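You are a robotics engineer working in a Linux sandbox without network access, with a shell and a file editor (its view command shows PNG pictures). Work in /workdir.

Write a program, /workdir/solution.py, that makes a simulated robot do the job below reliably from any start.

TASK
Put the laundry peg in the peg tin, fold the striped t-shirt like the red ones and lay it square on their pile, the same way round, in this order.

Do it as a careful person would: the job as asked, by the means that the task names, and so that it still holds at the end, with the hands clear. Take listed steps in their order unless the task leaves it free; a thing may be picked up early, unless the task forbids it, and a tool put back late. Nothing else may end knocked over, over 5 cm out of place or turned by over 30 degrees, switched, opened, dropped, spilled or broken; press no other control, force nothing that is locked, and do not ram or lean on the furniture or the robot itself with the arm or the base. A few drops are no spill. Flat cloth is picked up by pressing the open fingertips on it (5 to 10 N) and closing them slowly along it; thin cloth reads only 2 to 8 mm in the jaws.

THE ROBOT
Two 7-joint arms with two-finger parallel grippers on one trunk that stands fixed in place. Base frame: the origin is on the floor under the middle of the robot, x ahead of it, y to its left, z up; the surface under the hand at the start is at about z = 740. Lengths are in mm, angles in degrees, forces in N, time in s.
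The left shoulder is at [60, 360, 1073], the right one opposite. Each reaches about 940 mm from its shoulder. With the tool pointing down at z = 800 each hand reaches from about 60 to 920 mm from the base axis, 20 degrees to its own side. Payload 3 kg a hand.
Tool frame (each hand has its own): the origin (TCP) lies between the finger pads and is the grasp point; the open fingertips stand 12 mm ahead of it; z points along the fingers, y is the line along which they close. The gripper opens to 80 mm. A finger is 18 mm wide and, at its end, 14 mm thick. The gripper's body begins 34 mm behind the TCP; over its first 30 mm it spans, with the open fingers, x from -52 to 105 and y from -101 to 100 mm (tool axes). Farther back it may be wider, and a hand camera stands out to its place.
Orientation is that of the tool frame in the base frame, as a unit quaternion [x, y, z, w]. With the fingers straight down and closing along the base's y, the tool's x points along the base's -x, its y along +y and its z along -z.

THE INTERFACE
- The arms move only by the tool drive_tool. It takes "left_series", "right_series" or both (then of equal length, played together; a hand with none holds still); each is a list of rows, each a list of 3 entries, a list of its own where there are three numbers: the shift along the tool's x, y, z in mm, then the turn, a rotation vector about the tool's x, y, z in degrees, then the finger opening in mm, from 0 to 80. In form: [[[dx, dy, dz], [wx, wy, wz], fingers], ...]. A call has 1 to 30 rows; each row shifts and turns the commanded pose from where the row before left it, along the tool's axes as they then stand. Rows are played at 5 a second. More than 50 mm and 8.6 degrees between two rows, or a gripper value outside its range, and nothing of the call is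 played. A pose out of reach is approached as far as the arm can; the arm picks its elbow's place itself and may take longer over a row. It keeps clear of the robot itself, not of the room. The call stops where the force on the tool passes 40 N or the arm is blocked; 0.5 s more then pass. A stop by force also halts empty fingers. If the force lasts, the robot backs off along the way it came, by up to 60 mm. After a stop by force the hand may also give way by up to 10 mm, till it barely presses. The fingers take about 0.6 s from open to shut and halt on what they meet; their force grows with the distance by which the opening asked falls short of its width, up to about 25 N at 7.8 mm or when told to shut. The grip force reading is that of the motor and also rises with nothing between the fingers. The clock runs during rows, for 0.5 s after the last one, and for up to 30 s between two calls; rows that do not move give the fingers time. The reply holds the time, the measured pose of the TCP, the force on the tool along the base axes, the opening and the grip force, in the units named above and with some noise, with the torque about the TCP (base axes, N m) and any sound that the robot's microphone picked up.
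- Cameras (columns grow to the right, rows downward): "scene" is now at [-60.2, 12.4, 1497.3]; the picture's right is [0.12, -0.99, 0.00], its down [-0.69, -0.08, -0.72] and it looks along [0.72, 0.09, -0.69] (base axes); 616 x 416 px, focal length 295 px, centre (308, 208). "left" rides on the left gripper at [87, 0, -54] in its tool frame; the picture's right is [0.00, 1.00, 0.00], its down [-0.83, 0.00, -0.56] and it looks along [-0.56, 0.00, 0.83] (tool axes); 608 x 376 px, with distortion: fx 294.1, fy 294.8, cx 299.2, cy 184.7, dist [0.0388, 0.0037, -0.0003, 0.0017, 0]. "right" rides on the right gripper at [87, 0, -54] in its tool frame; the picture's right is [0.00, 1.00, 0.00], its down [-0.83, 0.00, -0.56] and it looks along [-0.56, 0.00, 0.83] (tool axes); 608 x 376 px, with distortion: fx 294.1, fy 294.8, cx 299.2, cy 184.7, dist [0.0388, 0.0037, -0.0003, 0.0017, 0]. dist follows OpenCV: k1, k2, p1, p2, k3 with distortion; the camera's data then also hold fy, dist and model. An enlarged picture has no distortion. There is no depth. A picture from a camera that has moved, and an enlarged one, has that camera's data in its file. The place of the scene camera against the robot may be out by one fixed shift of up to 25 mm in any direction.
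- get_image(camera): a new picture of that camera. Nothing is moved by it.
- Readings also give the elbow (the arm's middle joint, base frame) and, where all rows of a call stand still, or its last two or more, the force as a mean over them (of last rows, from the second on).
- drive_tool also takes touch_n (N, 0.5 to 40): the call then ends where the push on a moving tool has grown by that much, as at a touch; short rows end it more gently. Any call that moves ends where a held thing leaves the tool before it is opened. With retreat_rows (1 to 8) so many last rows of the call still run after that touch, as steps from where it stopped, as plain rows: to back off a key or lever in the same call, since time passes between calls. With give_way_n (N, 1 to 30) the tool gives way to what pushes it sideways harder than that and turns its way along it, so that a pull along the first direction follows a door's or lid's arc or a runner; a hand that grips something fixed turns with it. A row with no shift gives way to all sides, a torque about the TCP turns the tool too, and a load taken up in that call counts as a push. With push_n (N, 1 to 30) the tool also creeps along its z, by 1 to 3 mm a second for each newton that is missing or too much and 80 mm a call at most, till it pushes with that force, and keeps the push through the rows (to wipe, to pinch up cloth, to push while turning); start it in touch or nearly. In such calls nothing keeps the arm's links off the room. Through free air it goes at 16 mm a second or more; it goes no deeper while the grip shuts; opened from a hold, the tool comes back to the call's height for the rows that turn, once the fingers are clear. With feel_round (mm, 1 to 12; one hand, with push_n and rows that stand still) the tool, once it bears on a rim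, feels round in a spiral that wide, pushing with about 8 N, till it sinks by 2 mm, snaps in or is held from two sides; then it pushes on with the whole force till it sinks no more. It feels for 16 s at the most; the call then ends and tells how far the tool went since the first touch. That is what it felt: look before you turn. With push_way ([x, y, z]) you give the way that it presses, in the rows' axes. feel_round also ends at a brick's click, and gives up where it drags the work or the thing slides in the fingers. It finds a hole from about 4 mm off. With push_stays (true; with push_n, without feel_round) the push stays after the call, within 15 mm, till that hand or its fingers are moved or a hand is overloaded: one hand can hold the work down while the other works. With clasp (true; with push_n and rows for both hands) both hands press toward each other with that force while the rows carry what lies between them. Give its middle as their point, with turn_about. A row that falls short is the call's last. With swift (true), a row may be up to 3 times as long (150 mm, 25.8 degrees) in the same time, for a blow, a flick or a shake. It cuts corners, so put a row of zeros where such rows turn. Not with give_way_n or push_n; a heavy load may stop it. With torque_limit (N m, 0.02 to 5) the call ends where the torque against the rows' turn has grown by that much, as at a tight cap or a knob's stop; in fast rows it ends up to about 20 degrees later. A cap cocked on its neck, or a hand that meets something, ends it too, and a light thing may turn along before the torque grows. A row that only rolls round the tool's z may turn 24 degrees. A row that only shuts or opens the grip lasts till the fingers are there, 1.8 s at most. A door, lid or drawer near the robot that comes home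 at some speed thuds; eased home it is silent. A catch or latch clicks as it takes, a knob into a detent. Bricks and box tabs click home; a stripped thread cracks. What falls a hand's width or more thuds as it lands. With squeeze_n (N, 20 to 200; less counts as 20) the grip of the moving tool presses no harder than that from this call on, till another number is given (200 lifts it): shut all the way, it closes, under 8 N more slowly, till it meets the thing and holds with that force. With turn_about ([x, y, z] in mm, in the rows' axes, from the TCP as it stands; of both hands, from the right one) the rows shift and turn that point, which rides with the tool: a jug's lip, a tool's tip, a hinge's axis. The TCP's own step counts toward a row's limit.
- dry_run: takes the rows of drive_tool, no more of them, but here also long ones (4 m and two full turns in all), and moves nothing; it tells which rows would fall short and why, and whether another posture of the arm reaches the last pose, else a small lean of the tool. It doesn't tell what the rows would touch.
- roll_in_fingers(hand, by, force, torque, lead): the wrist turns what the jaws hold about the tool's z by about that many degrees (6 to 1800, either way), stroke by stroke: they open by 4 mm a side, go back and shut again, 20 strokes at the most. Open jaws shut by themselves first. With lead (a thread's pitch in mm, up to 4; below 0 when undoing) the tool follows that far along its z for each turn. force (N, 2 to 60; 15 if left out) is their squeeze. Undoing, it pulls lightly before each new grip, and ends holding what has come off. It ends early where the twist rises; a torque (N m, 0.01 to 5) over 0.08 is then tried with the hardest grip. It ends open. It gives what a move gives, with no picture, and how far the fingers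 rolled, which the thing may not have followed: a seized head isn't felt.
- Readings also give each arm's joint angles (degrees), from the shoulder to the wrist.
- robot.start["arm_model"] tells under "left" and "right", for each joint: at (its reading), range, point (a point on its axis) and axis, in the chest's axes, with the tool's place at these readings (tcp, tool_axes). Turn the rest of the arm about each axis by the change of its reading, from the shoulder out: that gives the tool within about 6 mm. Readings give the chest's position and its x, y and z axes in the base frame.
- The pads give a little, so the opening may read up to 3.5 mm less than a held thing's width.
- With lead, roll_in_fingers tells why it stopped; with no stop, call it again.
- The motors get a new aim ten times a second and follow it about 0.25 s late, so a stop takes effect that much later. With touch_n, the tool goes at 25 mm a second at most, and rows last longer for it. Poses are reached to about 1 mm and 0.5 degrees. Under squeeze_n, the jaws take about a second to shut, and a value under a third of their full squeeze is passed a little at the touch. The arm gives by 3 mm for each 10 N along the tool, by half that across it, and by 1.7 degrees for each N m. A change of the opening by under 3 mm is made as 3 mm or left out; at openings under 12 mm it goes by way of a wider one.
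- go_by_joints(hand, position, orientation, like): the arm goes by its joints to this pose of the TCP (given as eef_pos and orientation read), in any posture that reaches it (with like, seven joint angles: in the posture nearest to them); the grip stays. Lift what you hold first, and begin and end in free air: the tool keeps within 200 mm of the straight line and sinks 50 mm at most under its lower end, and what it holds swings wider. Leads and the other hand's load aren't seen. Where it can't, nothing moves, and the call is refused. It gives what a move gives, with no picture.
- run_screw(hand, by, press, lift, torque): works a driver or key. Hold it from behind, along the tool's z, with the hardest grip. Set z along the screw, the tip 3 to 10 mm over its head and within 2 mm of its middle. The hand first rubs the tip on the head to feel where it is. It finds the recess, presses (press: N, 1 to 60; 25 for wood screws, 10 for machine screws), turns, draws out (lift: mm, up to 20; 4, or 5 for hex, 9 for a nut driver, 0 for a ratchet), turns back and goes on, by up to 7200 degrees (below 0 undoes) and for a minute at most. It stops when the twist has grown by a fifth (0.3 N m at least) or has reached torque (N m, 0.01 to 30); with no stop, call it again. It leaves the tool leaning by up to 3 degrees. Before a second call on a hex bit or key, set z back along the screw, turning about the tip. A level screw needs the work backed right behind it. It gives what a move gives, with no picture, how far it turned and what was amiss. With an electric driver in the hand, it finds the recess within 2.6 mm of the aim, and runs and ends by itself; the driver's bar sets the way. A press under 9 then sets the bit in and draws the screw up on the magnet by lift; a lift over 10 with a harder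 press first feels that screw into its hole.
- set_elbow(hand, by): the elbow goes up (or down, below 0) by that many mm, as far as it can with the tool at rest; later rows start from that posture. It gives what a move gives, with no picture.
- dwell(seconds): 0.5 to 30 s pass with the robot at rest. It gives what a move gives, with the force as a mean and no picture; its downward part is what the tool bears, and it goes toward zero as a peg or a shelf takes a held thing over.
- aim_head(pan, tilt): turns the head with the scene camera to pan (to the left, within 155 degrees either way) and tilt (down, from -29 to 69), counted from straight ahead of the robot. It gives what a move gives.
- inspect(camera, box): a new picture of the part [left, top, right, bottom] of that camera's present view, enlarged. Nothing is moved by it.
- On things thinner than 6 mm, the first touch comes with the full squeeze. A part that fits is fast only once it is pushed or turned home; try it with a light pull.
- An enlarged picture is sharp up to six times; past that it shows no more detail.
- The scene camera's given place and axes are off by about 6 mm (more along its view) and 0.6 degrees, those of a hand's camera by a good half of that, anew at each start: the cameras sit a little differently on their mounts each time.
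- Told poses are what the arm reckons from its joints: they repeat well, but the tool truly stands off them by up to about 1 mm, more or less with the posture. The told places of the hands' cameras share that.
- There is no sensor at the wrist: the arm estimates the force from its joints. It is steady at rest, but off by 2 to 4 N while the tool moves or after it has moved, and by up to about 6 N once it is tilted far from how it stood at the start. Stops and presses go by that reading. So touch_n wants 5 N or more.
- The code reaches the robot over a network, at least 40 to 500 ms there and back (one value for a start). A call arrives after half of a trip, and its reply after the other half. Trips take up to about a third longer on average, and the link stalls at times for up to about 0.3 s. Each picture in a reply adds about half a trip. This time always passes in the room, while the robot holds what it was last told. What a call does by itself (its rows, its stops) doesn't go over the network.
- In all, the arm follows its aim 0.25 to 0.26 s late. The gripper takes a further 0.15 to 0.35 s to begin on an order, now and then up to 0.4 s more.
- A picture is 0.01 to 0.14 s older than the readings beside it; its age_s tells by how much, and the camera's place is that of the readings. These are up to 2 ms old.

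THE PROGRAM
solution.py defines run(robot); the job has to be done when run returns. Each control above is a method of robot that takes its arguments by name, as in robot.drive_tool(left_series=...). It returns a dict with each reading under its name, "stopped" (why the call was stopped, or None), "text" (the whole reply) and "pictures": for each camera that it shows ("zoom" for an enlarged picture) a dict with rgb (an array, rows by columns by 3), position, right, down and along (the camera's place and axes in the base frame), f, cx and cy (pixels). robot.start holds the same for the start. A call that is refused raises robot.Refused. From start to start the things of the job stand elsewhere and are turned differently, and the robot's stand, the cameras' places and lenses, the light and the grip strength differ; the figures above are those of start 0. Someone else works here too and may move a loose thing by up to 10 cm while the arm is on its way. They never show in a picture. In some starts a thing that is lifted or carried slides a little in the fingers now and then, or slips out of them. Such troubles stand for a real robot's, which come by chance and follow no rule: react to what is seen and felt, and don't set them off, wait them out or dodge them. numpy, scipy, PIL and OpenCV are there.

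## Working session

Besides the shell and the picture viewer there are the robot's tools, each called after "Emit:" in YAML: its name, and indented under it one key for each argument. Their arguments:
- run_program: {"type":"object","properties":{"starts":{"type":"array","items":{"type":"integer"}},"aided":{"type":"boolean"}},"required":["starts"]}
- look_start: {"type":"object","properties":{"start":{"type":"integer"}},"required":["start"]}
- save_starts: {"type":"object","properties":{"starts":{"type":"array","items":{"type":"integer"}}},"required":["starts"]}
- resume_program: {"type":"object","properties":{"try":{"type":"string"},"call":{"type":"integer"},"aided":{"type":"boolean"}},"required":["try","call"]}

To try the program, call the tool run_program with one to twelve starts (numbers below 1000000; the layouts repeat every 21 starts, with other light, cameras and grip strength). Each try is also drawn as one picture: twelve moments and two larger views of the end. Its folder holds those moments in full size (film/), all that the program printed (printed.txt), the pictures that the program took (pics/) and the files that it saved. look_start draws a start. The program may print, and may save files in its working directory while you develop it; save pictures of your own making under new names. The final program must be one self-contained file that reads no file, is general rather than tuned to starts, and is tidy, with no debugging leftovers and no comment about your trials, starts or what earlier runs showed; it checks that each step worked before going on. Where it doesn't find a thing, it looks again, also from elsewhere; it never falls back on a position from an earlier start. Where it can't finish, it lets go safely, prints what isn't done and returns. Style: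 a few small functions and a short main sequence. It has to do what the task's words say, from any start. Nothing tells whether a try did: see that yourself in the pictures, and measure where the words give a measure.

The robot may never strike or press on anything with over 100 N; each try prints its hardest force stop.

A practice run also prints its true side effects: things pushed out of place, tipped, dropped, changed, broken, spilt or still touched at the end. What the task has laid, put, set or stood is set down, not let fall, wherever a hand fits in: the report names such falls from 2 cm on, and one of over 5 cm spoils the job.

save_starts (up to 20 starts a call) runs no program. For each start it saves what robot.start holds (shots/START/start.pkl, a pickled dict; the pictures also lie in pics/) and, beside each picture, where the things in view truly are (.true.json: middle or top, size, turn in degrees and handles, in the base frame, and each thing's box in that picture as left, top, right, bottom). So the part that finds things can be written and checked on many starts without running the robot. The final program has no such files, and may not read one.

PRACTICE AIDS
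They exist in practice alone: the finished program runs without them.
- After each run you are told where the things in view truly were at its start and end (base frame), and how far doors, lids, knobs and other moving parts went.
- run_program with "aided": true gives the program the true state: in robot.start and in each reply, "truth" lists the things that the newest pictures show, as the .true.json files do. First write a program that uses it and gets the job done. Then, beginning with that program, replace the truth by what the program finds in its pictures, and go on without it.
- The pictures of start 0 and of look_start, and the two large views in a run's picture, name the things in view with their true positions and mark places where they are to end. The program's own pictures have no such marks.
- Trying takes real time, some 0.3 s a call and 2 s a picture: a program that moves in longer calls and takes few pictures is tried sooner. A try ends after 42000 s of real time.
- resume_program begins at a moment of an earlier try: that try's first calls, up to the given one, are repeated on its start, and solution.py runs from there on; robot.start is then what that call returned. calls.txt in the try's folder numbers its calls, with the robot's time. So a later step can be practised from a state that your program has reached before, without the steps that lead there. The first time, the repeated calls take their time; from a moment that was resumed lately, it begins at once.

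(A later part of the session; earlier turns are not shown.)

```bash
cd /workdir; wc -l src/*; cat src/d_job.py
```

```text
   56 src/a_head.py
  348 src/b_see.py
  216 src/c_move.py
  677 src/d_job.py
 1297 total
# ---------------------------------------------------------------- the table

class Table:
    """Where things are: the near edge, the tin, the pile and the free stretch between them."""

    def __init__(self, arms):
        self.tin = self.pile = self.home = None
        park(arms)
        for pan in (0, -25, 25):
            arms.turn_head(pan, 44)
            view = survey(arms)
            self.tin = self.tin or find_box(view, view.blue, 125, 85)
            self.pile = self.pile or find_box(view, view.red, *FOLDED)
            if self.tin and self.pile:
                break
        else:
            raise Trouble('the tin or the pile is not in view')
        if pan:
            arms.turn_head(0, 44)
        self.edge = find_edge(view) + 35
        self.middle = self.free_middle()
        self.edge = find_edge(look_down(arms, self))

    def room(self):
        """The least and the most y at which the shirt's middle leaves room for it on both sides."""
        side = np.abs(way(self.pile.angle)) @ FOLDED[::-1] / 2
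        return self.pile.centre[1] + side + 255, self.tin.centre[1] - 288

    def free_middle(self, wish=None):
        low, high = self.room()
        wish = np.clip((low + high) / 2, -80, 0) if wish is None else wish
        return float(np.clip(wish, low, high)) if low < high else (low + high) / 2

    def height_under(self, aims, least):
        """How high things may stand where the hands come down."""
        near = [np.all(np.abs(Lie(box.centre, box.angle).own(aim.place[:2])) < [box.width / 2 + 42, box.length / 2 + 42])
                for box in (self.tin, self.pile) for aim in aims.values()]
        return 56 if any(near) else least

    @property
    def near_hand(self):
        return 'left' if self.middle > 0 else 'right'


def park(arms):
    aims = {hand: in_air(hand, [380, 520 * SIDE[hand], 1100], 0, 80) for hand in SIDE}
    arms.travel(aims)
    for hand, aim in aims.items():
        arms.unwind(hand, aim)


def aside(table, hand, opening=80):
    return in_air(hand, [470, np.clip(table.middle + 450 * SIDE[hand], -520, 520), 1020], -45 * SIDE[hand], opening)


def survey(arms):
    picture = arms.scene([[x, y, TABLE] for x in (470, 1050) for y in (-760, 620)])
    return View(picture, (440, -800), (1080, 620), TABLE + 15, 2.5)


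def look_at(arms, hand, spot, height, level, yaw=0.0, half=(220, 240), others=None):
    arms.travel({hand: looking_at(hand, spot, height, yaw), **(others or {})})
    return View(arms.picture(hand), np.subtract(spot, half), np.add(spot, half), level, 2.0 if height > 260 else 1.5)


def look_down(arms, table, height=530, level=TABLE + 5):
    """The whole free stretch from above."""
    hand = table.near_hand
    return look_at(arms, hand, (table.edge + 0.32 * height, table.middle), height, level, half=(0.6 * height, 400),
                   others={OTHER[hand]: aside(table, OTHER[hand])})


def rise(arms, hands, by=110):
    """Let go and take the hands straight up."""
    arms.move({hand: [raised(arms.now(hand), 0, min(80, arms.width(hand) + 28)), raised(arms.now(hand), by)]
               for hand in hands})


def let_go(arms, table):
    """Bring whatever is still held down on the free stretch, and open."""
    held = arms.holding()
    free = [hand for hand in SIDE if hand not in held]
    if free:
        rise(arms, free, 60)
        arms.travel({hand: aside(table, hand) for hand in free})
    if held:
        apart = 110 * (len(held) - 1)
        spots = {hand: [table.edge + 140, table.middle + apart * SIDE[hand]] for hand in held}
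        heights = (max(900, arms.now(held[0]).place[2]), TABLE + 60)
        arms.move({hand: [in_air(hand, spots[hand] + [z], -60 * SIDE[hand]) for z in heights] for hand in held})
        rise(arms, held)


# ---------------------------------------------------------------- the peg

def along(hand, box):
    """The yaw at which the fingers close across the box's length."""
    out = outward(hand, box.centre)
    return out + wrap(box.angle - out, 180)


def free_spot(view, table):
    """A place on the table that both hands reach, well clear of everything."""
    room = distance_to(view, morph(larger_things(view), cv2.MORPH_OPEN, 3))
    spots = view.points(view.x > table.edge + 45)
    reach = np.maximum(*(np.linalg.norm(spots - shoulder(hand)[:2], axis=1) + 15 * SIDE[hand] for hand in SIDE))
    return spots[np.argmax(np.minimum(view.at(room, spots), 120) - 0.05 * reach - 999 * (reach > 775))]


def pick_peg(arms, table, hand, peg):
    """Returns False, with the peg untouched, if the fingers would land on the shirt."""
    for height in (290, 170):
        view = look_at(arms, hand, peg.centre, height, TABLE + 12, along(hand, peg),
                       others={OTHER[hand]: aside(table, OTHER[hand])})
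        peg = find_peg(view)
        if peg is None:
            raise Trouble('the peg is not where it was')
    if view.at(distance_to(view, larger_things(view) & view.cloth), peg.centre + np.outer([-30, 30], way(peg.angle + 90))).min() < 10:
        return False
    grasp = in_air(hand, np.append(peg.centre, TABLE + TIPS + 4), along(hand, peg), most=18)
    arms.move({hand: raised(grasp, 28, 46)})
    arms.move({hand: grasp}, touch_n=8)
    arms.carry({hand: [raised(arms.now(hand), 0, 0), raised(grasp, 30), raised(grasp, 115)]})
    return True


def set_peg_down(arms, hand, spot, floor, yaw):
    aim = in_air(hand, np.append(spot, floor + TIPS + 4), yaw, most=9)
    arms.carry({hand: raised(aim, 40)})
    arms.carry({hand: aim}, touch_n=6)
    arms.move({hand: [raised(arms.now(hand), 0, arms.width(hand) + 14), raised(aim, 100)]})


def peg_in_tin(arms, table):
    view = look_at(arms, 'left', table.tin.centre, 220, TABLE + 14, along('left', table.tin))
    tin = find_box(view, view.blue, 125, 85)
    if tin is None:
        return False
    table.tin = tin
    inside = morph(view.hull(view.blue | (np.hypot(view.x - tin.centre[0], view.y - tin.centre[1]) < 45)),
                   cv2.MORPH_ERODE, view.size(12))
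    return morph(inside & ~view.blue, cv2.MORPH_OPEN, view.size(6)).sum() * view.res ** 2 > 450


def bring_peg_to_tin(arms, table):
    hand = 'left'
    for height in (130, 60):
        yaw = along(hand, table.tin)
        arms.carry({hand: in_air(hand, np.append(table.tin.centre - 0.4 * height * way(yaw), TABLE + 50 + height), yaw)},
                   rest=1)
        view = View(arms.picture(hand), table.tin.centre - 220, table.tin.centre + 220, TABLE + 33, 1.5)
        table.tin = find_box(view, view.blue, 125, 85) or table.tin
    set_peg_down(arms, hand, table.tin.centre, TABLE + 4, along(hand, table.tin))


def put_peg_in_tin(arms, table):
    """Only the left hand reaches the tin: the right one brings it a peg that lies too far off."""
    for attempt in range(7):
        try:
            park(arms)
            view = survey(arms)
            peg = (find_peg(view) if attempt < 4 else None) or find_peg(look_down(arms, table))
            if peg is None and peg_in_tin(arms, table):
                return
            hand = 'left' if peg and np.linalg.norm(peg.centre - shoulder('left')[:2]) < 775 else 'right'
            if peg is None or not pick_peg(arms, table, hand, peg):
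                move_shirt(arms, table, table.middle + (120 if attempt % 2 == 0 else -100))
            elif hand == 'right':
                spot = free_spot(view, table)
                arms.carry({hand: in_air(hand, np.append(spot, TABLE + 130), 60)})
                set_peg_down(arms, hand, spot, TABLE, 60)
            else:
                bring_peg_to_tin(arms, table)
                if peg_in_tin(arms, table):
                    return
        except Trouble as trouble:
            print('peg:', trouble)
            let_go(arms, table)
    raise Trouble('the peg is not in the tin')


def move_shirt(arms, table, y):
    """Lift the shirt off whatever it covers, and let it down in a heap at this y."""
    hand, x = pinch_corner(arms, table), table.edge + 165
    places = [arms.now(hand).place + [0, 0, 200], [x, y, 1270], [x, y, TABLE + 70]]
    arms.carry({hand: [in_air(hand, place, facing(hand)) for place in places]})
    rise(arms, [hand])


# ---------------------------------------------------------------- opening the shirt

def facing(hand):
    """The yaw at which two hands hold a sheet between them, their cameras outward."""
    return -90.0 * SIDE[hand]


def pinch_at(arms, table, hand, spot, yaw, opening=32, height=10):
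    aims = {hand: on_table(hand, spot, yaw)}
    arms.pinch(aims, opening, table.height_under(aims, height))


def pinch_corner(arms, table):
    """Take the shirt by the corner that sticks out at its near left. Plain cloth, near the collar, is for the left hand."""
    view = look_down(arms, table)
    clear_of_tin = np.hypot(view.x - table.tin.centre[0], view.y - table.tin.centre[1]) > 115
    mask = view.shirt(clear_of_tin & (view.x > table.edge))
    tip = farthest_tip(view.points(mask), way(120), 36)
    hand = 'left' if abs(view.at(view.stripes(mask), tip)) < 0.5 else 'right'
    hand = hand if np.linalg.norm(tip - shoulder(hand)[:2]) < 805 else OTHER[hand]
    arms.travel({OTHER[hand]: aside(table, OTHER[hand])})
    pinch_at(arms, table, hand, tip, 30 if hand == 'right' else -60, 36, 20)
    return hand


def take_far_corner(arms, table, keeper):
    """Let the shirt hang from one hand, draw it out on the table, and pinch the trailing corner with the other."""
    hand, side, x = OTHER[keeper], SIDE[keeper], table.edge + 135
    places = [np.append(arms.now(keeper).place[:2], max(arms.now(keeper).place[2], TABLE + 145)),
              [x, table.middle - 60 * side, 1300]]
    arms.carry({keeper: [in_air(keeper, place, facing(keeper)) for place in places], hand: aside(table, hand)}, step=70)
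    places = [[x, table.middle - 150 * side, 1270], [x, table.middle + 270 * side, 885]]
    arms.carry({keeper: [in_air(keeper, place, facing(keeper)) for place in places]})
    view = look_at(arms, hand, (x, table.middle - 50 * side), 340, TABLE + 5, facing(hand), half=(200, 290))
    pinch_at(arms, table, hand, farthest_tip(view.points(view.shirt(view.x > table.edge)), [0, -side], 30), facing(hand))


def sheet(table, x, height, span):
    return {hand: in_air(hand, [x, table.middle + SIDE[hand] * span / 2, TABLE + height], facing(hand)) for hand in SIDE}


def span_of(arms):
    return np.linalg.norm(arms.now('left').place - arms.now('right').place)


def hang_taut(arms, table):
    """Lift the shirt with both hands, draw it taut and see how it hangs."""
    x, height = table.edge + 150, 475
    aims = sheet(table, x, height, max(span_of(arms) - 5, 270))
    arms.carry({hand: [raised(arms.now(hand), 70), aim] for hand, aim in aims.items()})
    arms.carry(sheet(table, x, height, 560), step=10, touch_n=5)
    span = span_of(arms)
    low, high = (TABLE, table.middle - span / 2 - 100), (TABLE + height - 20, table.middle + span / 2 + 100)
    picture = arms.scene([[x, y, z] for z in (low[0], high[0] + 60) for y in (low[1], high[1])])
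    return Hang(View(picture, low, high, x, 2.5, upright=True), arms.now('left').place, span)


TAKES = [('hem', (148, 7), (0.7, -0.7), 0),             # places on the rim to move a hand to: the part, its (u, v),
         ('sleeve', (186, 358), (0.57, 0.82), 0),       # the way out of the cloth, and how much worse it serves
         ('sleeve', (140, 384), (0.43, 0.9), 30),
         ('sleeve', (100, 399), (0.36, 0.93), 70)]


def nearest_grip(own):
    """Which part of the shirt this (u, v) is nearest to, on which side, and how near."""
    side = np.sign(own[0]) or 1.0
    gaps = {part: np.linalg.norm(own * [side, 1] - grip) for part, grip in GRIPS.items()}
    part = min(gaps, key=gaps.get)
    return part, side, gaps[part]


def hangs_by_one_side(hang):
    """Whether the left hand has a sleeve, and the right one the hem corner on the same side."""
    parts, sides, gaps = zip(*map(nearest_grip, hang.ends))
    near = [gap < 80 or (abs(u) > 75 and v > 360) for gap, (u, v) in zip(gaps, hang.ends)]
    return hang.misfit < MISFIT and parts == tuple(PARTS.values()) and sides[0] == sides[1] and all(near)


def next_grip(hang):
    """The hand that keeps its hold, and the free-hanging (s, d) for the other, with the way out of the cloth there."""
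    options = []
    ring = 20 * way(np.arange(0, 360, 45)).T
    for keeper, at in (('left', 0), ('right', hang.span)):
        kept, kept_side, gap = nearest_grip(hang.grips[keeper])
        for (part, own, out, worse), side in ((take, side) for take in TAKES for side in (1, -1)):
            place, beyond = (hang.place((own + mm * np.array(out)) * [side, 1]) for mm in (0, 20))
            if place[1] > 130 and abs(place[0] - at) > 130 and hang.layers(place + ring).max() < 2:
                diagonal = int(side != kept_side)
                changes_left = 2 if part == kept else diagonal if kept == PARTS[keeper] else 4 - diagonal
                cost = worse + (gap if kept == 'hem' else 30 + 3 * gap) + 150 * changes_left
                options.append((cost, keeper, place, beyond - place))
    return min(options, key=lambda option: option[0])[1:] if options else None


def regrip(arms, table, hang, keeper, place, out):
    """Lay the hanging part on the table, trailing toward the robot, and move one hand to this place on it."""
    hand, span = OTHER[keeper], hang.span - 25
    x = min(table.edge + max(hang.depth, place[1] + 30), *(farthest_x(h, table.middle + SIDE[h] * span / 2, 860) for h in SIDE))
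    start, end = sheet(table, x - hang.depth - 25, hang.depth + 25, span), sheet(table, x, 85, span)
    arms.carry({h: [start[h], end[h]] for h in SIDE})
    rise(arms, [hand], 60)
    expected = np.array([x + 45 - place[1], table.middle + span * (0.5 - place[0] / hang.span)])
    view = look_at(arms, hand, (table.edge + 110, expected[1]), 340, TABLE + 5, facing(hand), half=(190, 260))
    spot = farthest_tip(view.points(view.shirt(view.x > table.edge)), -out[::-1], 34, expected)
    spot[0] = max(spot[0], table.edge + 22)
    pinch_at(arms, table, hand, spot, heading(arms.now(keeper).place[:2] - spot))


def change_grip(arms, table, hang):
    """Move one hand to a better place on the shirt, or just give up the older grip if none is in sight."""
    choice = next_grip(hang) if hang.misfit < MISFIT else None
    if choice:
        regrip(arms, table, hang, *choice)
    else:
        hand = OTHER[arms.newest]
        arms.move({hand: raised(arms.now(hand), 0, 40)}, rest=2)


def hold_one_side(arms, table):
    """Take the shirt up and change grips till it hangs by one side. Returns how it hangs and the number of changes."""
    changes = 0
    while not arms.late():
        held = arms.holding()
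        try:
            if not held:
                pinch_corner(arms, table)
            elif len(held) == 1:
                take_far_corner(arms, table, held[0])
< truncated lines 324-386 >
...e.edge + CREASE + 20), 652, far - 240)
    lie, paths = Lie((x, y), 90), {}
    for hand, (u, v) in grips.items():
        end = np.append(lie.place([6 - u, v]), TABLE + TIPS + 20)
        top = np.array([min(far, x + 285), end[1], TABLE + TIPS + 262 + u])
        paths[hand] = [in_air(hand, place, facing(hand)) for place in (top, top, top, (top + end) / 2, end)]
    arms.carry(paths)
    fold_side(arms, lie, grips, -1)
    return lie


def pinch_far_side(arms, table, points, lies):
    """Take the far edge by the sleeve and by the hem. Returns the u at which each hand has it."""
    aims, inward = {}, {}
    for hand, part in PARTS.items():
        lie = lies[part]
        u, v = GRIPS[part] + [JAW / 2, 0]
        if part == 'sleeve':
            own = lie.own(points)
            v = min(v + 4, own[np.abs(own[:, 0] - u) < 5, 1].max(initial=v) - 15)
        x, y = lie.place([u, v])
        aims[hand] = on_table(hand, [min(x, farthest_x(hand, y, 835)), y], facing(hand) + lie.angle - 90)
        inward[hand] = -lie.axes[0]
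    arms.pinch(aims, JAW, table.height_under(aims, 10), inward)
    return {hand: lies[part].own(arms.now(hand).place[:2])[0] for hand, part in PARTS.items()}


def fold_far_side(arms, lie):
    """The edge is drawn a little longer on its way, so that it lands smooth."""
    u = {hand: lie.own(arms.now(hand).place[:2])[0] for hand in SIDE}
    sleeve = max(u['left'], (u['left'] + GRIPS['sleeve'][0]) / 2), 14 + min(339, span_of(arms) + 32)
    fold_side(arms, lie, {'left': sleeve, 'right': (u['right'], 14)}, 1)


def lies_true(points, lie, lies):
    """Whether the far corners and the collar are where the near crease says they should be."""
    hem, sleeve = (lie.own(lies[part].place(corner)) - corner for part, corner in CORNERS.items())
    return np.all(np.abs([*hem, *(sleeve + [9, 10]), neck_offset(lie.own(points))]) < [30, 35, 36, 50, 22])


def fold_sides(arms, table):
    """Turn the shirt over till it lies flat on its front, and fold both sides in."""
    uneven, pinched = 0, None
    while True:
        hang, changes = hold_one_side(arms, table)
        exact = changes == 0 and max(nearest_grip(own)[2] for own in hang.ends) < 50
        estimate = {hand: np.clip(abs(hang.grips[hand][0]), 120, CORNERS[part][0] - 20) for hand, part in PARTS.items()}
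        try:
            guess = lay_across(arms, table, pinched if exact else estimate)
            view = look_down(arms, table)
            mask = view.shirt()
            points = view.points(mask)
            lies = {part: corner_lie(points, guess, part) for part in CORNERS}
            flat = flatness(view, mask, lies)
            uneven += int(flat < 0.6) + 2 * int(flat < 0.22)
            if uneven > 2:              # it is twisted in itself: let it hang from one corner again
                uneven = 0
                continue
            lie, crooked = near_crease(points, guess)
            pinched = pinch_far_side(arms, table, points, lies)
            if exact and hang.front and flat > 0.6 and crooked < 16 and lies_true(points, lie, lies):
                return fold_far_side(arms, lie)
        except Slip:
            free_empty_hands(arms)


def pinch_right_end(arms, table, points, box, far, pose, inset, height):
    """Take both corners of the folded shirt's right end, this far in. Returns where each hand then is."""
    lie, spots = Lie(box.centre, box.angle), {}
    u, v = lie.own(points).T
    middle = lie.own(middle_at(points, box, 30 - box.length / 2))[0]
    for hand, across in ((far, APART / 2), (OTHER[far], -APART / 2)):
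        end = v[np.abs(u - middle - 0.9 * across) < 14].min(initial=25 - box.length / 2)
        spots[hand] = lie.place([middle + across, end + inset])
    opening = inset + 15
    aims = pose({hand: np.append(spot - opening / 2 * lie.axes[1], TABLE + TIPS) for hand, spot in spots.items()})
    park(arms)
    arms.travel({hand: [aside(table, hand), Aim(aim.place + [0, 130 * SIDE[hand], 130], aim.turn)] for hand, aim in aims.items()})
    arms.pinch(aims, opening, table.height_under(aims, height), dict.fromkeys(SIDE, lie.axes[1]))
    return spots


def fold_in_half(arms, table):
    """Fold the hem half of the strip onto the collar half."""
    view = look_down(arms, table, 480, TABLE + 8)
    points = view.points(view.shirt())
    strip = outline_of(points, 90)
    if strip.length < 385 or abs(strip.width - FOLDED[1]) > 25 or bulge(points, strip) > 18:
        raise Trouble('the sides are not folded neatly')
    spots = pinch_right_end(arms, table, points, strip, 'right', side_by_side, 30, 13)
    leftward = unit(middle_at(points, strip, strip.length / 2 - 90) - middle_at(points, strip, 30 - strip.length / 2))
    crease = strip.centre + (strip.length / 2 - FOLDED[0] + 21) * leftward          # it will roll out a little when lifted
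    reaches = {hand: (crease - spot) @ leftward * leftward for hand, spot in spots.items()}
    fold_over(arms, {hand: spots[hand] + reaches[hand] for hand in SIDE}, reaches, dict.fromkeys(SIDE, 22),
              lambda places, _: side_by_side(places))


# ---------------------------------------------------------------- stacking

def look_at_pile(arms, table, level):
    return look_at(arms, 'right', table.pile.centre, 400, level, half=(260, 280), others={'left': aside(table, 'left')})


def find_pile(arms, table, covered=False):
    """See where the pile stands now; its angle is the heading of its collar end. Where it first stood is its home."""
    for _ in range(2):
        view = look_at_pile(arms, table, TABLE + (44 if covered else 34))
        box = find_box(view, view.footprint(view.red | (covered and view.cloth), 24), *FOLDED)
        if box:
            collar = table.pile.angle + wrap(box.angle - table.pile.angle, 90) if table.home else collar_heading(view, box)
            shortfall = 0 if covered else (FOLDED[0] - box.length) / 2 + 2
            table.pile = Box(box.centre + shortfall * way(wrap(collar, 180)), *FOLDED, collar)
            table.home = table.home or table.pile
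            return table.pile
        park(arms)
        view = survey(arms)
        box = find_box(view, view.red | (covered and view.cloth & view.top), *FOLDED)
        table.pile = table.pile._replace(centre=(box or table.pile).centre)
    raise Trouble('the pile is not in view')


def slide(arms, start, end):
    """Press the right hand's open fingertips on the pile, and draw it from one aim toward the other."""
    arms.travel({'right': [raised(start, PILE_TOP - TABLE + z, 80) for z in (100, 30, 4)]})
    try:
        for _ in range(5):
            arms.move({'right': [arms.now('right')] * 5}, push_n=9)
            if arms.readings['right_contact_force'][2] > 4.5:
                break
        arms.move({'right': [arms.now('right')] * 3}, push_n=16)
        arms.move({'right': raised(end, arms.now('right').place[2] - end.place[2])}, step=14, push_n=16)
    except Trouble as trouble:
        print('pile:', trouble)
    rise(arms, ['right'])


def draw_pile(arms, table, spot):
    for _ in range(4):
        start = on_table('right', table.pile.centre, wrap(table.pile.angle, 180))
        slide(arms, start, on_table('right', spot, 10))
        end = arms.now('right')
        turned = (end.turn * start.turn.inv()).as_rotvec(degrees=True)[2]
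        table.pile = table.pile._replace(centre=end.place[:2], angle=table.pile.angle + turned)
        if np.linalg.norm(find_pile(arms, table).centre - spot) < 35:
            return
    raise Trouble('the pile does not follow the hand')


def make_room(arms, table):
    """Draw the pile aside if it stands where the shirt is to be folded."""
    find_pile(arms, table)
    low, high = table.room()
    middle = min(high, -80)
    if low > min(high + 10, -40):
        x, y = table.home.centre
        draw_pile(arms, table, np.array([x, min(y, middle - 380)]))
    table.middle = table.free_middle()


def push_pile(arms, pile, side, distance, turn):
    """Push the pile along an arc with both fingertips at its foot; side is the push's heading against the pile's."""
    def pile_at(done):
        angle = turn * done / distance
        return pile._replace(centre=pile.centre + done * way(pile.angle + side + angle / 2), angle=pile.angle + angle)

    def aim(done, back, up=0):
        toward = pile_at(done).angle + side
        spot = pile_at(done).centre - (FOLDED[int(side % 180 != 0)] / 2 + 12 + back) * way(toward)
        return Aim(np.append(spot, TABLE + 20 + up), upright(toward, 18, toward), 80)
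    arms.travel({'right': [Aim(aim(0, 30, 150).place, upright(45)), aim(0, 30, 120), aim(0, 30, 50)]})
    if not arms.move({'right': aim(0, 28)}, touch_n=12):
        arms.move({'right': [aim(0, 5), aim(distance, 0)]}, step=12, touch_n=15)
    done = min(np.linspace(0, distance, 60), key=lambda d: np.linalg.norm(aim(d, 0).place[:2] - arms.now('right').place[:2]))
    arms.travel({'right': [aim(done, 30, 10), aim(done, 35, 120), Aim(aim(done, 35, 150).place, upright(45))]})
    return pile_at(done)


def push_pile_home(arms, table, covered):
    """Push the pile back to its place: once from its side and once from its end, which share the turn."""
    for _ in range(3):
        pile, home = table.pile, table.home
        turn, share = wrap(home.angle - pile.angle), 0.5
        if np.linalg.norm(home.centre - pile.centre) < 30 and abs(turn) < 18:
            return
        for _ in range(6):
            ways = way(pile.angle + np.array([share * turn / 2 - 90, (1 + share) * turn / 2]))
            across, ahead = np.linalg.solve(ways, home.centre - pile.centre)
            share = abs(across) / (abs(across) + abs(ahead) + 1)
        for side, distance, part in ((-90, across, share), (0, ahead, 1 - share)):
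            if abs(distance) > 12:
                table.pile = push_pile(arms, table.pile, side + 180 * (distance < 0), abs(distance), part * turn)
        find_pile(arms, table, covered)
    raise Trouble('the pile is not back in its place')


def carry_to_pile(arms, table, points):
    """Lift the folded shirt by its crease, turn its collar half the pile's way and draw it down onto the pile."""
    packet, pile = outline_of(points, 90), table.pile
    far, inset = 'left' if abs(wrap(pile.angle)) < 90 else 'right', 26
    spots = pinch_right_end(arms, table, points, packet, far, lambda places: along_crease(far, places), inset, 19)
    start, axis = (spots['left'] + spots['right']) / 2, heading(spots[far] - spots[OTHER[far]])
    end, hang = Lie(pile.centre, pile.angle).place([-4, inset - 13 - packet.length / 2]), packet.length - inset
    top, turn = end + (hang + 35) * way(pile.angle), wrap(pile.angle + 92 - axis)

    def aims(middle, turned, z, lean=0, opening=None):
        half = APART / 2 * way(axis + turned * turn)
        places = {far: np.append(middle + half, z + TIPS), OTHER[far]: np.append(middle - half, z + TIPS)}
        return along_crease(far, places, lean, opening)

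    def over(run, up, lean, opening=None):
        return aims(end + run * way(pile.angle), 1, PILE_TOP + up, lean, opening)
    arms.carry(in_turn(aims(start + [0, 30], 0, TABLE + 100), aims(start + [0, 30], 0.25, TABLE + 195),
                       aims(0.75 * start + 0.25 * top, 0.55, PILE_TOP + hang + 30, 10), over(hang + 35, hang + 27, 30)),
               step=30, rest=3)
    arms.carry(in_turn(over(hang - 8, hang - 20, 28), over(hang / 2, hang / 2 - 8, 22), over(35, 36, 20), over(0, 18, 20)), step=28)
    gap = 20 + max(map(arms.width, SIDE))
    arms.move(in_turn(*[over(-9, 17, 20, gap)] * 3, over(-24, 60, 20), over(-30, 130, 0)), step=35)
    arms.travel({hand: Aim(arms.now(hand).place + [0, 130 * SIDE[hand], 60], arms.now(hand).turn) for hand in SIDE})
    park(arms)


def lay_on_pile(arms, table):
    view = look_down(arms, table, 400, TABLE + 16)
    points = view.points(view.shirt())
    packet = outline_of(points, 90)
    if abs(packet.length - FOLDED[0] + 12) > 30 or abs(packet.width - FOLDED[1]) > 27 or bulge(points, packet) > 20:
        raise Trouble('the shirt is not folded neatly')
    find_pile(arms, table)
    draw_pile(arms, table, np.array([min(table.edge + 122, 650), min(-240, packet.centre[1] - packet.length / 2 - 175)]))
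    view = look_at(arms, 'left', packet.centre, 400, TABLE + 22, others={'right': aside(table, 'right')})
    carry_to_pile(arms, table, view.points(view.shirt()))


def packet_on_pile(arms, table):
    """The points that the folded shirt covers."""
    view = look_at_pile(arms, table, PILE_TOP + 14)
    return view.points(view.footprint(view.shirt(), 12))


def tuck_in(arms, lie, side, row, edge, line):
    """Push one side of the folded shirt from this edge back to the line, with the fingertips just above the pile."""
    def aim(u, up=0):
        return Aim(np.append(lie.place([side * (u + 9), row]), PILE_TOP + TIPS + 3 + up), upright(wrap(lie.angle, 180) + 90), 30)
    arms.travel({'right': [aim(edge + 18, 120), aim(edge + 18, 20)]})
    arms.move({'right': [aim(edge + 18), aim(line - 13), aim(line - 13), aim(edge + 15)]}, step=14)      # it springs back
    arms.travel({'right': aim(edge + 15, 120)})


def square_up(arms, table):
    """Tuck in what sticks out at the folded shirt's sides. Returns whether it then lies square on the pile."""
    lie = Lie(table.pile.centre, table.pile.angle)
    points = packet_on_pile(arms, table)
    for _ in range(5):
        side, row, edge, line = sticking_out(lie.own(points))
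        if not 8 < edge - line < 45:
            break
        tuck_in(arms, lie, side, row, edge, line)
        points = packet_on_pile(arms, table)
    packet = outline_of(points, lie.angle)
    return overhang(packet, table.pile) < 26 and bulge(points, packet) < 15


def covers_pile(arms, table):
    view = look_at_pile(arms, table, PILE_TOP)
    own = Lie(table.pile.centre, table.pile.angle).own(view.points(morph(view.cloth, cv2.MORPH_OPEN, view.size(10))))
    return np.all(np.abs(own) < np.add(FOLDED[::-1], 60) / 2, axis=1).sum() * view.res ** 2 > 600


def fold_and_stack(arms, table):
    done = covered = False
    while not done and not arms.late(400 if covered else 100):
        try:
            if covered:
                move_shirt(arms, table, table.middle + 80)
            make_room(arms, table)
            fold_sides(arms, table)
            fold_in_half(arms, table)
            lay_on_pile(arms, table)
            done = square_up(arms, table)
        except Trouble as trouble:
            print('shirt:', trouble)
            let_go(arms, table)
        covered = done or covers_pile(arms, table)
    if table.home:
        push_pile_home(arms, table, covered)
    if not done:
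        raise Trouble('the shirt does not lie neatly folded on the pile')


def run(robot):
    arms = Arms(robot)
    try:
        table = Table(arms)
        put_peg_in_tin(arms, table)
        fold_and_stack(arms, table)
    except Trouble as trouble:
        print('Not done:', trouble)
    park(arms)
```

```bash
cd /workdir; cat src/a_head.py; cat src/c_move.py
```

```text
"""Put the peg in the tin, then fold the striped t-shirt and lay it on the pile of red ones.

Lengths are in mm and angles in degrees, in the robot's base frame. Places on the shirt are
given as (u, v): u across from its centre line, v from the hem toward the collar. The shirt is
folded lying across the table with its collar to the left, so u grows away from the robot.
"""
from collections import namedtuple

import cv2
import numpy as np
from scipy.spatial.transform import Rotation

TABLE = 740.0                      # height of the table top
TIPS = 12.0                        # the fingertips stand this far ahead of the TCP
SIDE = {'left': 1, 'right': -1}
OTHER = {'left': 'right', 'right': 'left'}
CAMERA = np.array([87.0, 0.0, -54.0])
HALF_OUTLINE = [(0, 0), (160, 0), (158, 252), (203, 246), (247, 325), (147, 385), (45, 424), (0, 412)]
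OUTLINE = np.array(HALF_OUTLINE + [(-u, v) for u, v in HALF_OUTLINE[-2:0:-1]], float)
LENGTH, YOKE = 424.0, 320.0        # the shirt is plain from the yoke to the collar
CORNERS = {'hem': np.array([160.0, 0.0]), 'sleeve': np.array([247.0, 325.0])}
POINTING = {'hem': np.array([0.707, -0.707]), 'sleeve': np.array([0.975, 0.222])}
FOLDED = (229.0, 189.0)            # length and width of a folded shirt
PILE_TOP = TABLE + 42
GRIPS = {'hem': np.array([137.0, 18.0]), 'sleeve': np.array([175.0, 348.0])}      # where one side is held
PARTS = {'left': 'sleeve', 'right': 'hem'}
CREASE = 90.0                      # the u at which the sides are folded in
APART = 150.0                      # how near to each other the hands can work
MISFIT = 0.43                      # a picture of the hanging shirt that is explained worse isn't trusted
PATIENCE = 1100.0                  # seconds after which nothing is begun anew


class Trouble(Exception):
    """A step did not work."""


class Slip(Trouble):
    """A hand that should hold something is empty."""


def unit(v):
    return np.asarray(v, float) / (np.linalg.norm(v) + 1e-9)


def heading(v):
    return np.degrees(np.arctan2(v[1], v[0]))


def way(angle):
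    return np.array([np.cos(np.radians(angle)), np.sin(np.radians(angle))])


def wrap(angle, period=360):
    return (angle + period / 2) % period - period / 2


# ---------------------------------------------------------------- moving

Aim = namedtuple('Aim', 'place turn opening', defaults=[None])


def shoulder(hand):
    return np.array([60.0, 360.0 * SIDE[hand], 1073.0])


def outward(hand, place):
    return heading(np.asarray(place)[:2] - shoulder(hand)[:2])


def tilt(lean, toward):
    return Rotation.from_rotvec(lean * np.append(way(toward - 90), 0), degrees=True)


def upright(yaw, lean=0.0, toward=0.0):
    """Fingers down and closing across the heading yaw, then leant with their tips toward another heading."""
    return tilt(lean, toward) * Rotation.from_euler('z', yaw, degrees=True) * Rotation.from_quat([0, 1, 0, 0])


def stretch(hand, aim):
    """How far the wrist is from the shoulder; the arm is straight at about 715."""
    fingers = aim.turn.apply([0, 0, 1])
    d = aim.place - 207 * fingers - shoulder(hand)
    return np.hypot(d @ fingers, np.linalg.norm(d - (d @ fingers) * fingers) - 88)


def first_in_reach(hand, aims, limit):
    aims = list(aims)
    return next((a for a in aims if stretch(hand, a) < limit), None) or min(aims, key=lambda a: stretch(hand, a))


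def in_air(hand, place, yaw, opening=None, most=75):
    """The hand at this place, leaning outward no more than the reach asks for."""
    place = np.array(place, float)
    return first_in_reach(hand, (Aim(place, upright(yaw, lean, outward(hand, place)), opening)
                                 for lean in range(0, most + 1, 3)), 690)


def on_table(hand, spot, yaw):
    """The hand with both fingertips level on the table: it turns off the yaw asked if leaning isn't enough."""
    place, out = np.append(spot, TABLE + TIPS), outward(hand, spot)
    yaws = [out + np.clip(wrap(yaw - out), -limit, limit) for limit in range(180, -1, -10)]
    return first_in_reach(hand, (Aim(place, upright(yaw, lean, yaw + np.clip(wrap(out - yaw), -10, 10)))
                                 for yaw in yaws for lean in range(0, 21, 2)), 704)


def leaning_out(hand, place, turn, least=0.0, opening=None):
    """The hand at this place and turned like this, then leant outward as far as the reach asks for."""
    return first_in_reach(hand, (Aim(place, tilt(lean, outward(hand, place)) * turn, opening)
                                 for lean in np.arange(least, 76, 2)), 702)


def side_by_side(places):
    """Both hands close together, the right one farther out, leaning so that their wrists keep clear of each other."""
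    left, right = places['left'], places['right']
    axis, duck, dodge = heading(right - left), np.clip((left[2] - 830) / 5, 0, 15), np.clip((left[1] + 40) / 130, 0, 1)
    near = leaning_out('left', left, upright(axis - 30, 20, axis - 30), duck)
    far = [Aim(right, upright(axis, lean, axis)) for lean in range(-20, 0, 2)] + [leaning_out('right', right, upright(axis))]
    return {'right': first_in_reach('right', far, 702),
            'left': near._replace(turn=tilt(-20 * dodge, 90) * tilt(5 * dodge, 0) * near.turn)}


def along_crease(far, places, lean=0.0, opening=None):
    """Both hands square to the crease between them and leaning about it, with their cameras outward."""
    axis = heading(places[far] - places[OTHER[far]])
    turns = {far: upright(axis + 180), OTHER[far]: upright(axis, 20, axis)}
    return {hand: leaning_out(hand, place, tilt(lean, axis - 90) * turns[hand], 0, opening) for hand, place in places.items()}


def farthest_x(hand, y, radius):
    return shoulder(hand)[0] + np.sqrt(radius ** 2 - (y - shoulder(hand)[1]) ** 2)


def raised(aim, by, opening=None):
    return Aim(aim.place + [0, 0, by], aim.turn, opening)


def looking_at(hand, spot, height, yaw=0.0):
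    """The hand with its camera this high over the table and looking down at the spot."""
    def aim(lean):
        turn = upright(yaw, -lean, yaw)
        ray = turn.apply([-0.40, 0, 0.92])
        return Aim(np.append(spot, TABLE) + ray * height / ray[2] - turn.apply(CAMERA), turn, 80)
    return first_in_reach(hand, map(aim, np.arange(min(15, (height - 170) / 20), -31, -3)), 690)


def between(start, end, step):
    """The aims of the hands, row by row, on their straight way from start to end."""
    shift = {hand: end[hand].place - start[hand].place for hand in end}
    turn = {hand: (start[hand].turn.inv() * end[hand].turn).as_rotvec(degrees=True) for hand in end}
    swing = 17.0 if step > 50 else 8.4
    count = int(max(max(np.linalg.norm(shift[hand]) / step, np.linalg.norm(turn[hand]) / swing) for hand in end)) + 1
    return [{hand: Aim(start[hand].place + share * shift[hand],
                       start[hand].turn * Rotation.from_rotvec(share * turn[hand], degrees=True), end[hand].opening)
             for hand in end} for share in np.arange(1, count + 1) / count]


class Arms:
    def __init__(self, robot):
        self.robot, self.readings = robot, dict(robot.start)
        self.opening = {hand: 80.0 for hand in SIDE}
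        self.camera = robot.start['pictures']['scene']
        self.newest = 'left'           # the hand that pinched last

    def call(self, control, **arguments):
        reply = getattr(self.robot, control)(**arguments)
        self.readings.update(reply)
        return reply

    def now(self, hand):
        return Aim(np.array(self.readings[hand + '_eef_pos']), Rotation.from_quat(self.readings[hand + '_orientation']))

    def width(self, hand):
        return self.readings[hand + '_width']

    def holds(self, hand):
        return self.opening[hand] == 0 and self.width(hand) > 0.9 and self.readings[hand + '_grasp_force'] > 1.2

    def late(self, needed=0):
        return self.readings['time_s'] + needed > PATIENCE

    def holding(self):
        return [hand for hand in SIDE if self.holds(hand)]

    def play(self, stations, **options):
        """One call that takes the hands to these stations, a row for each. Returns why it was stopped, if it was."""
        series = {}
        for hand in stations[0]:
            aims = [self.now(hand)] + [station[hand] for station in stations]
            series[hand + '_series'] = [[at.turn.inv().apply(to.place - at.place).tolist(),
                                         (at.turn.inv() * to.turn).as_rotvec(degrees=True).tolist(), to.opening]
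                                        for at, to in zip(aims, aims[1:])]
        return self.call('drive_tool', **series, **options)['stopped']

    def move(self, paths, step=47.0, rest=0, **options):
        """Take the hands together through their aims. Returns whether a touch that was asked for ended it."""
        paths = {hand: [path] if isinstance(path, Aim) else path for hand, path in paths.items()}
        todo = [{hand: self.now(hand) for hand in paths}]
        for leg in range(max(map(len, paths.values())) + rest):
            aims = {hand: path[min(leg, len(path) - 1)] for hand, path in paths.items()}
            self.opening.update({hand: float(aim.opening) for hand, aim in aims.items() if aim.opening is not None})
            todo += between(todo[-1], {hand: aim._replace(opening=self.opening[hand]) for hand, aim in aims.items()}, step)
        if step > 50:
            options['swift'] = True
        del todo[0]
        while todo:
            stopped = self.play((between({h: self.now(h) for h in paths}, todo[0], step) + todo[1:])[:30], **options)
            if stopped and 'touch_n' in options and 'asked' in stopped:
                return True
            if stopped:
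                raise (Slip if 'held thing left' in stopped else Trouble)(stopped)
            gaps = [sum(np.linalg.norm(aims[h].place - self.now(h).place) for h in paths) for aims in todo[:30]]
            cut_short = len(paths) > 1 and 'push_n' not in options and gaps[-1] > 14      # one arm waited for the other
            del todo[:np.argmin(gaps) + 1 if cut_short else 30]
        return False

    def travel(self, paths):
        """A brisk move through free air."""
        self.move(paths, step=95.0, rest=1)

    def carry(self, paths, **options):
        """A move that checks that every hand that was shut still holds something afterwards."""
        touched = self.move(paths, **options)
        if any(self.opening[hand] == 0 and not self.holds(hand) for hand in paths):
            raise Slip('it slipped out of the fingers')
        return touched

    def pinch(self, aims, opening, height, inward=None):
        """Press the open fingertips on cloth that is this high at most, and shut them along it.

        At an edge, the finger that is farther inward stays where it is. A hand that misses tries once more.
        """
        inward = {hand: np.append(inward[hand] if inward else (0, 0), 0) for hand in aims}
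        for approach in ((65, 65, 25, 0), (20, 20, 0)):
            self.move({hand: [raised(aim, height + z, opening) for z in approach] for hand, aim in aims.items()},
                      step=95, squeeze_n=200)
            paths = {hand: [self.now(hand)] * (3 + int(height / 2.6)) for hand in aims}
            self.move({hand: path + [Aim(path[0].place + opening / 2 * inward[hand], path[0].turn, 0)]
                       for hand, path in paths.items()}, push_n=7)
            weak = [hand for hand in aims if self.readings[hand + '_grasp_force'] < 15]
            if weak:                    # the slow closing has halted on the first fold
                self.move({hand: self.now(hand) for hand in weak}, squeeze_n=20)
            self.newest = list(aims)[-1]
            aims = {hand: aim._replace(place=aim.place + 4 * inward[hand]) for hand, aim in aims.items() if not self.holds(hand)}
            opening += 10
            if not aims:
                return
        raise Slip('the fingers took no cloth')

    def unwind(self, hand, aim):
        """Go there with the elbow up again, if it has drifted to where it gets in the other arm's way."""
        if np.abs(self.readings[hand + '_joint angles'][2:5:2]).max() > 25:
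            try:
                self.call('go_by_joints', hand=hand, position=aim.place.tolist(), orientation=aim.turn.as_quat().tolist(),
                          like=[-26, -35, 0, 150, 0, 60, -26])
            except self.robot.Refused:
                pass

    def picture(self, camera):
        return self.call('get_image', camera=camera)['pictures'][camera]

    def turn_head(self, pan, tilt):
        self.call('aim_head', pan=pan, tilt=tilt)
        self.camera = self.picture('scene')

    def scene(self, corners):
        """The scene camera's enlarged picture of the room between these points."""
        col, row = project(self.camera, corners)
        rows, cols = self.camera['rgb'].shape[:2]
        box = np.clip([col.min(), row.min(), col.max(), row.max()], 0, [cols, rows] * 2)
        return self.call('inspect', camera='scene', box=box.astype(int).tolist())['pictures']['zoom']
```

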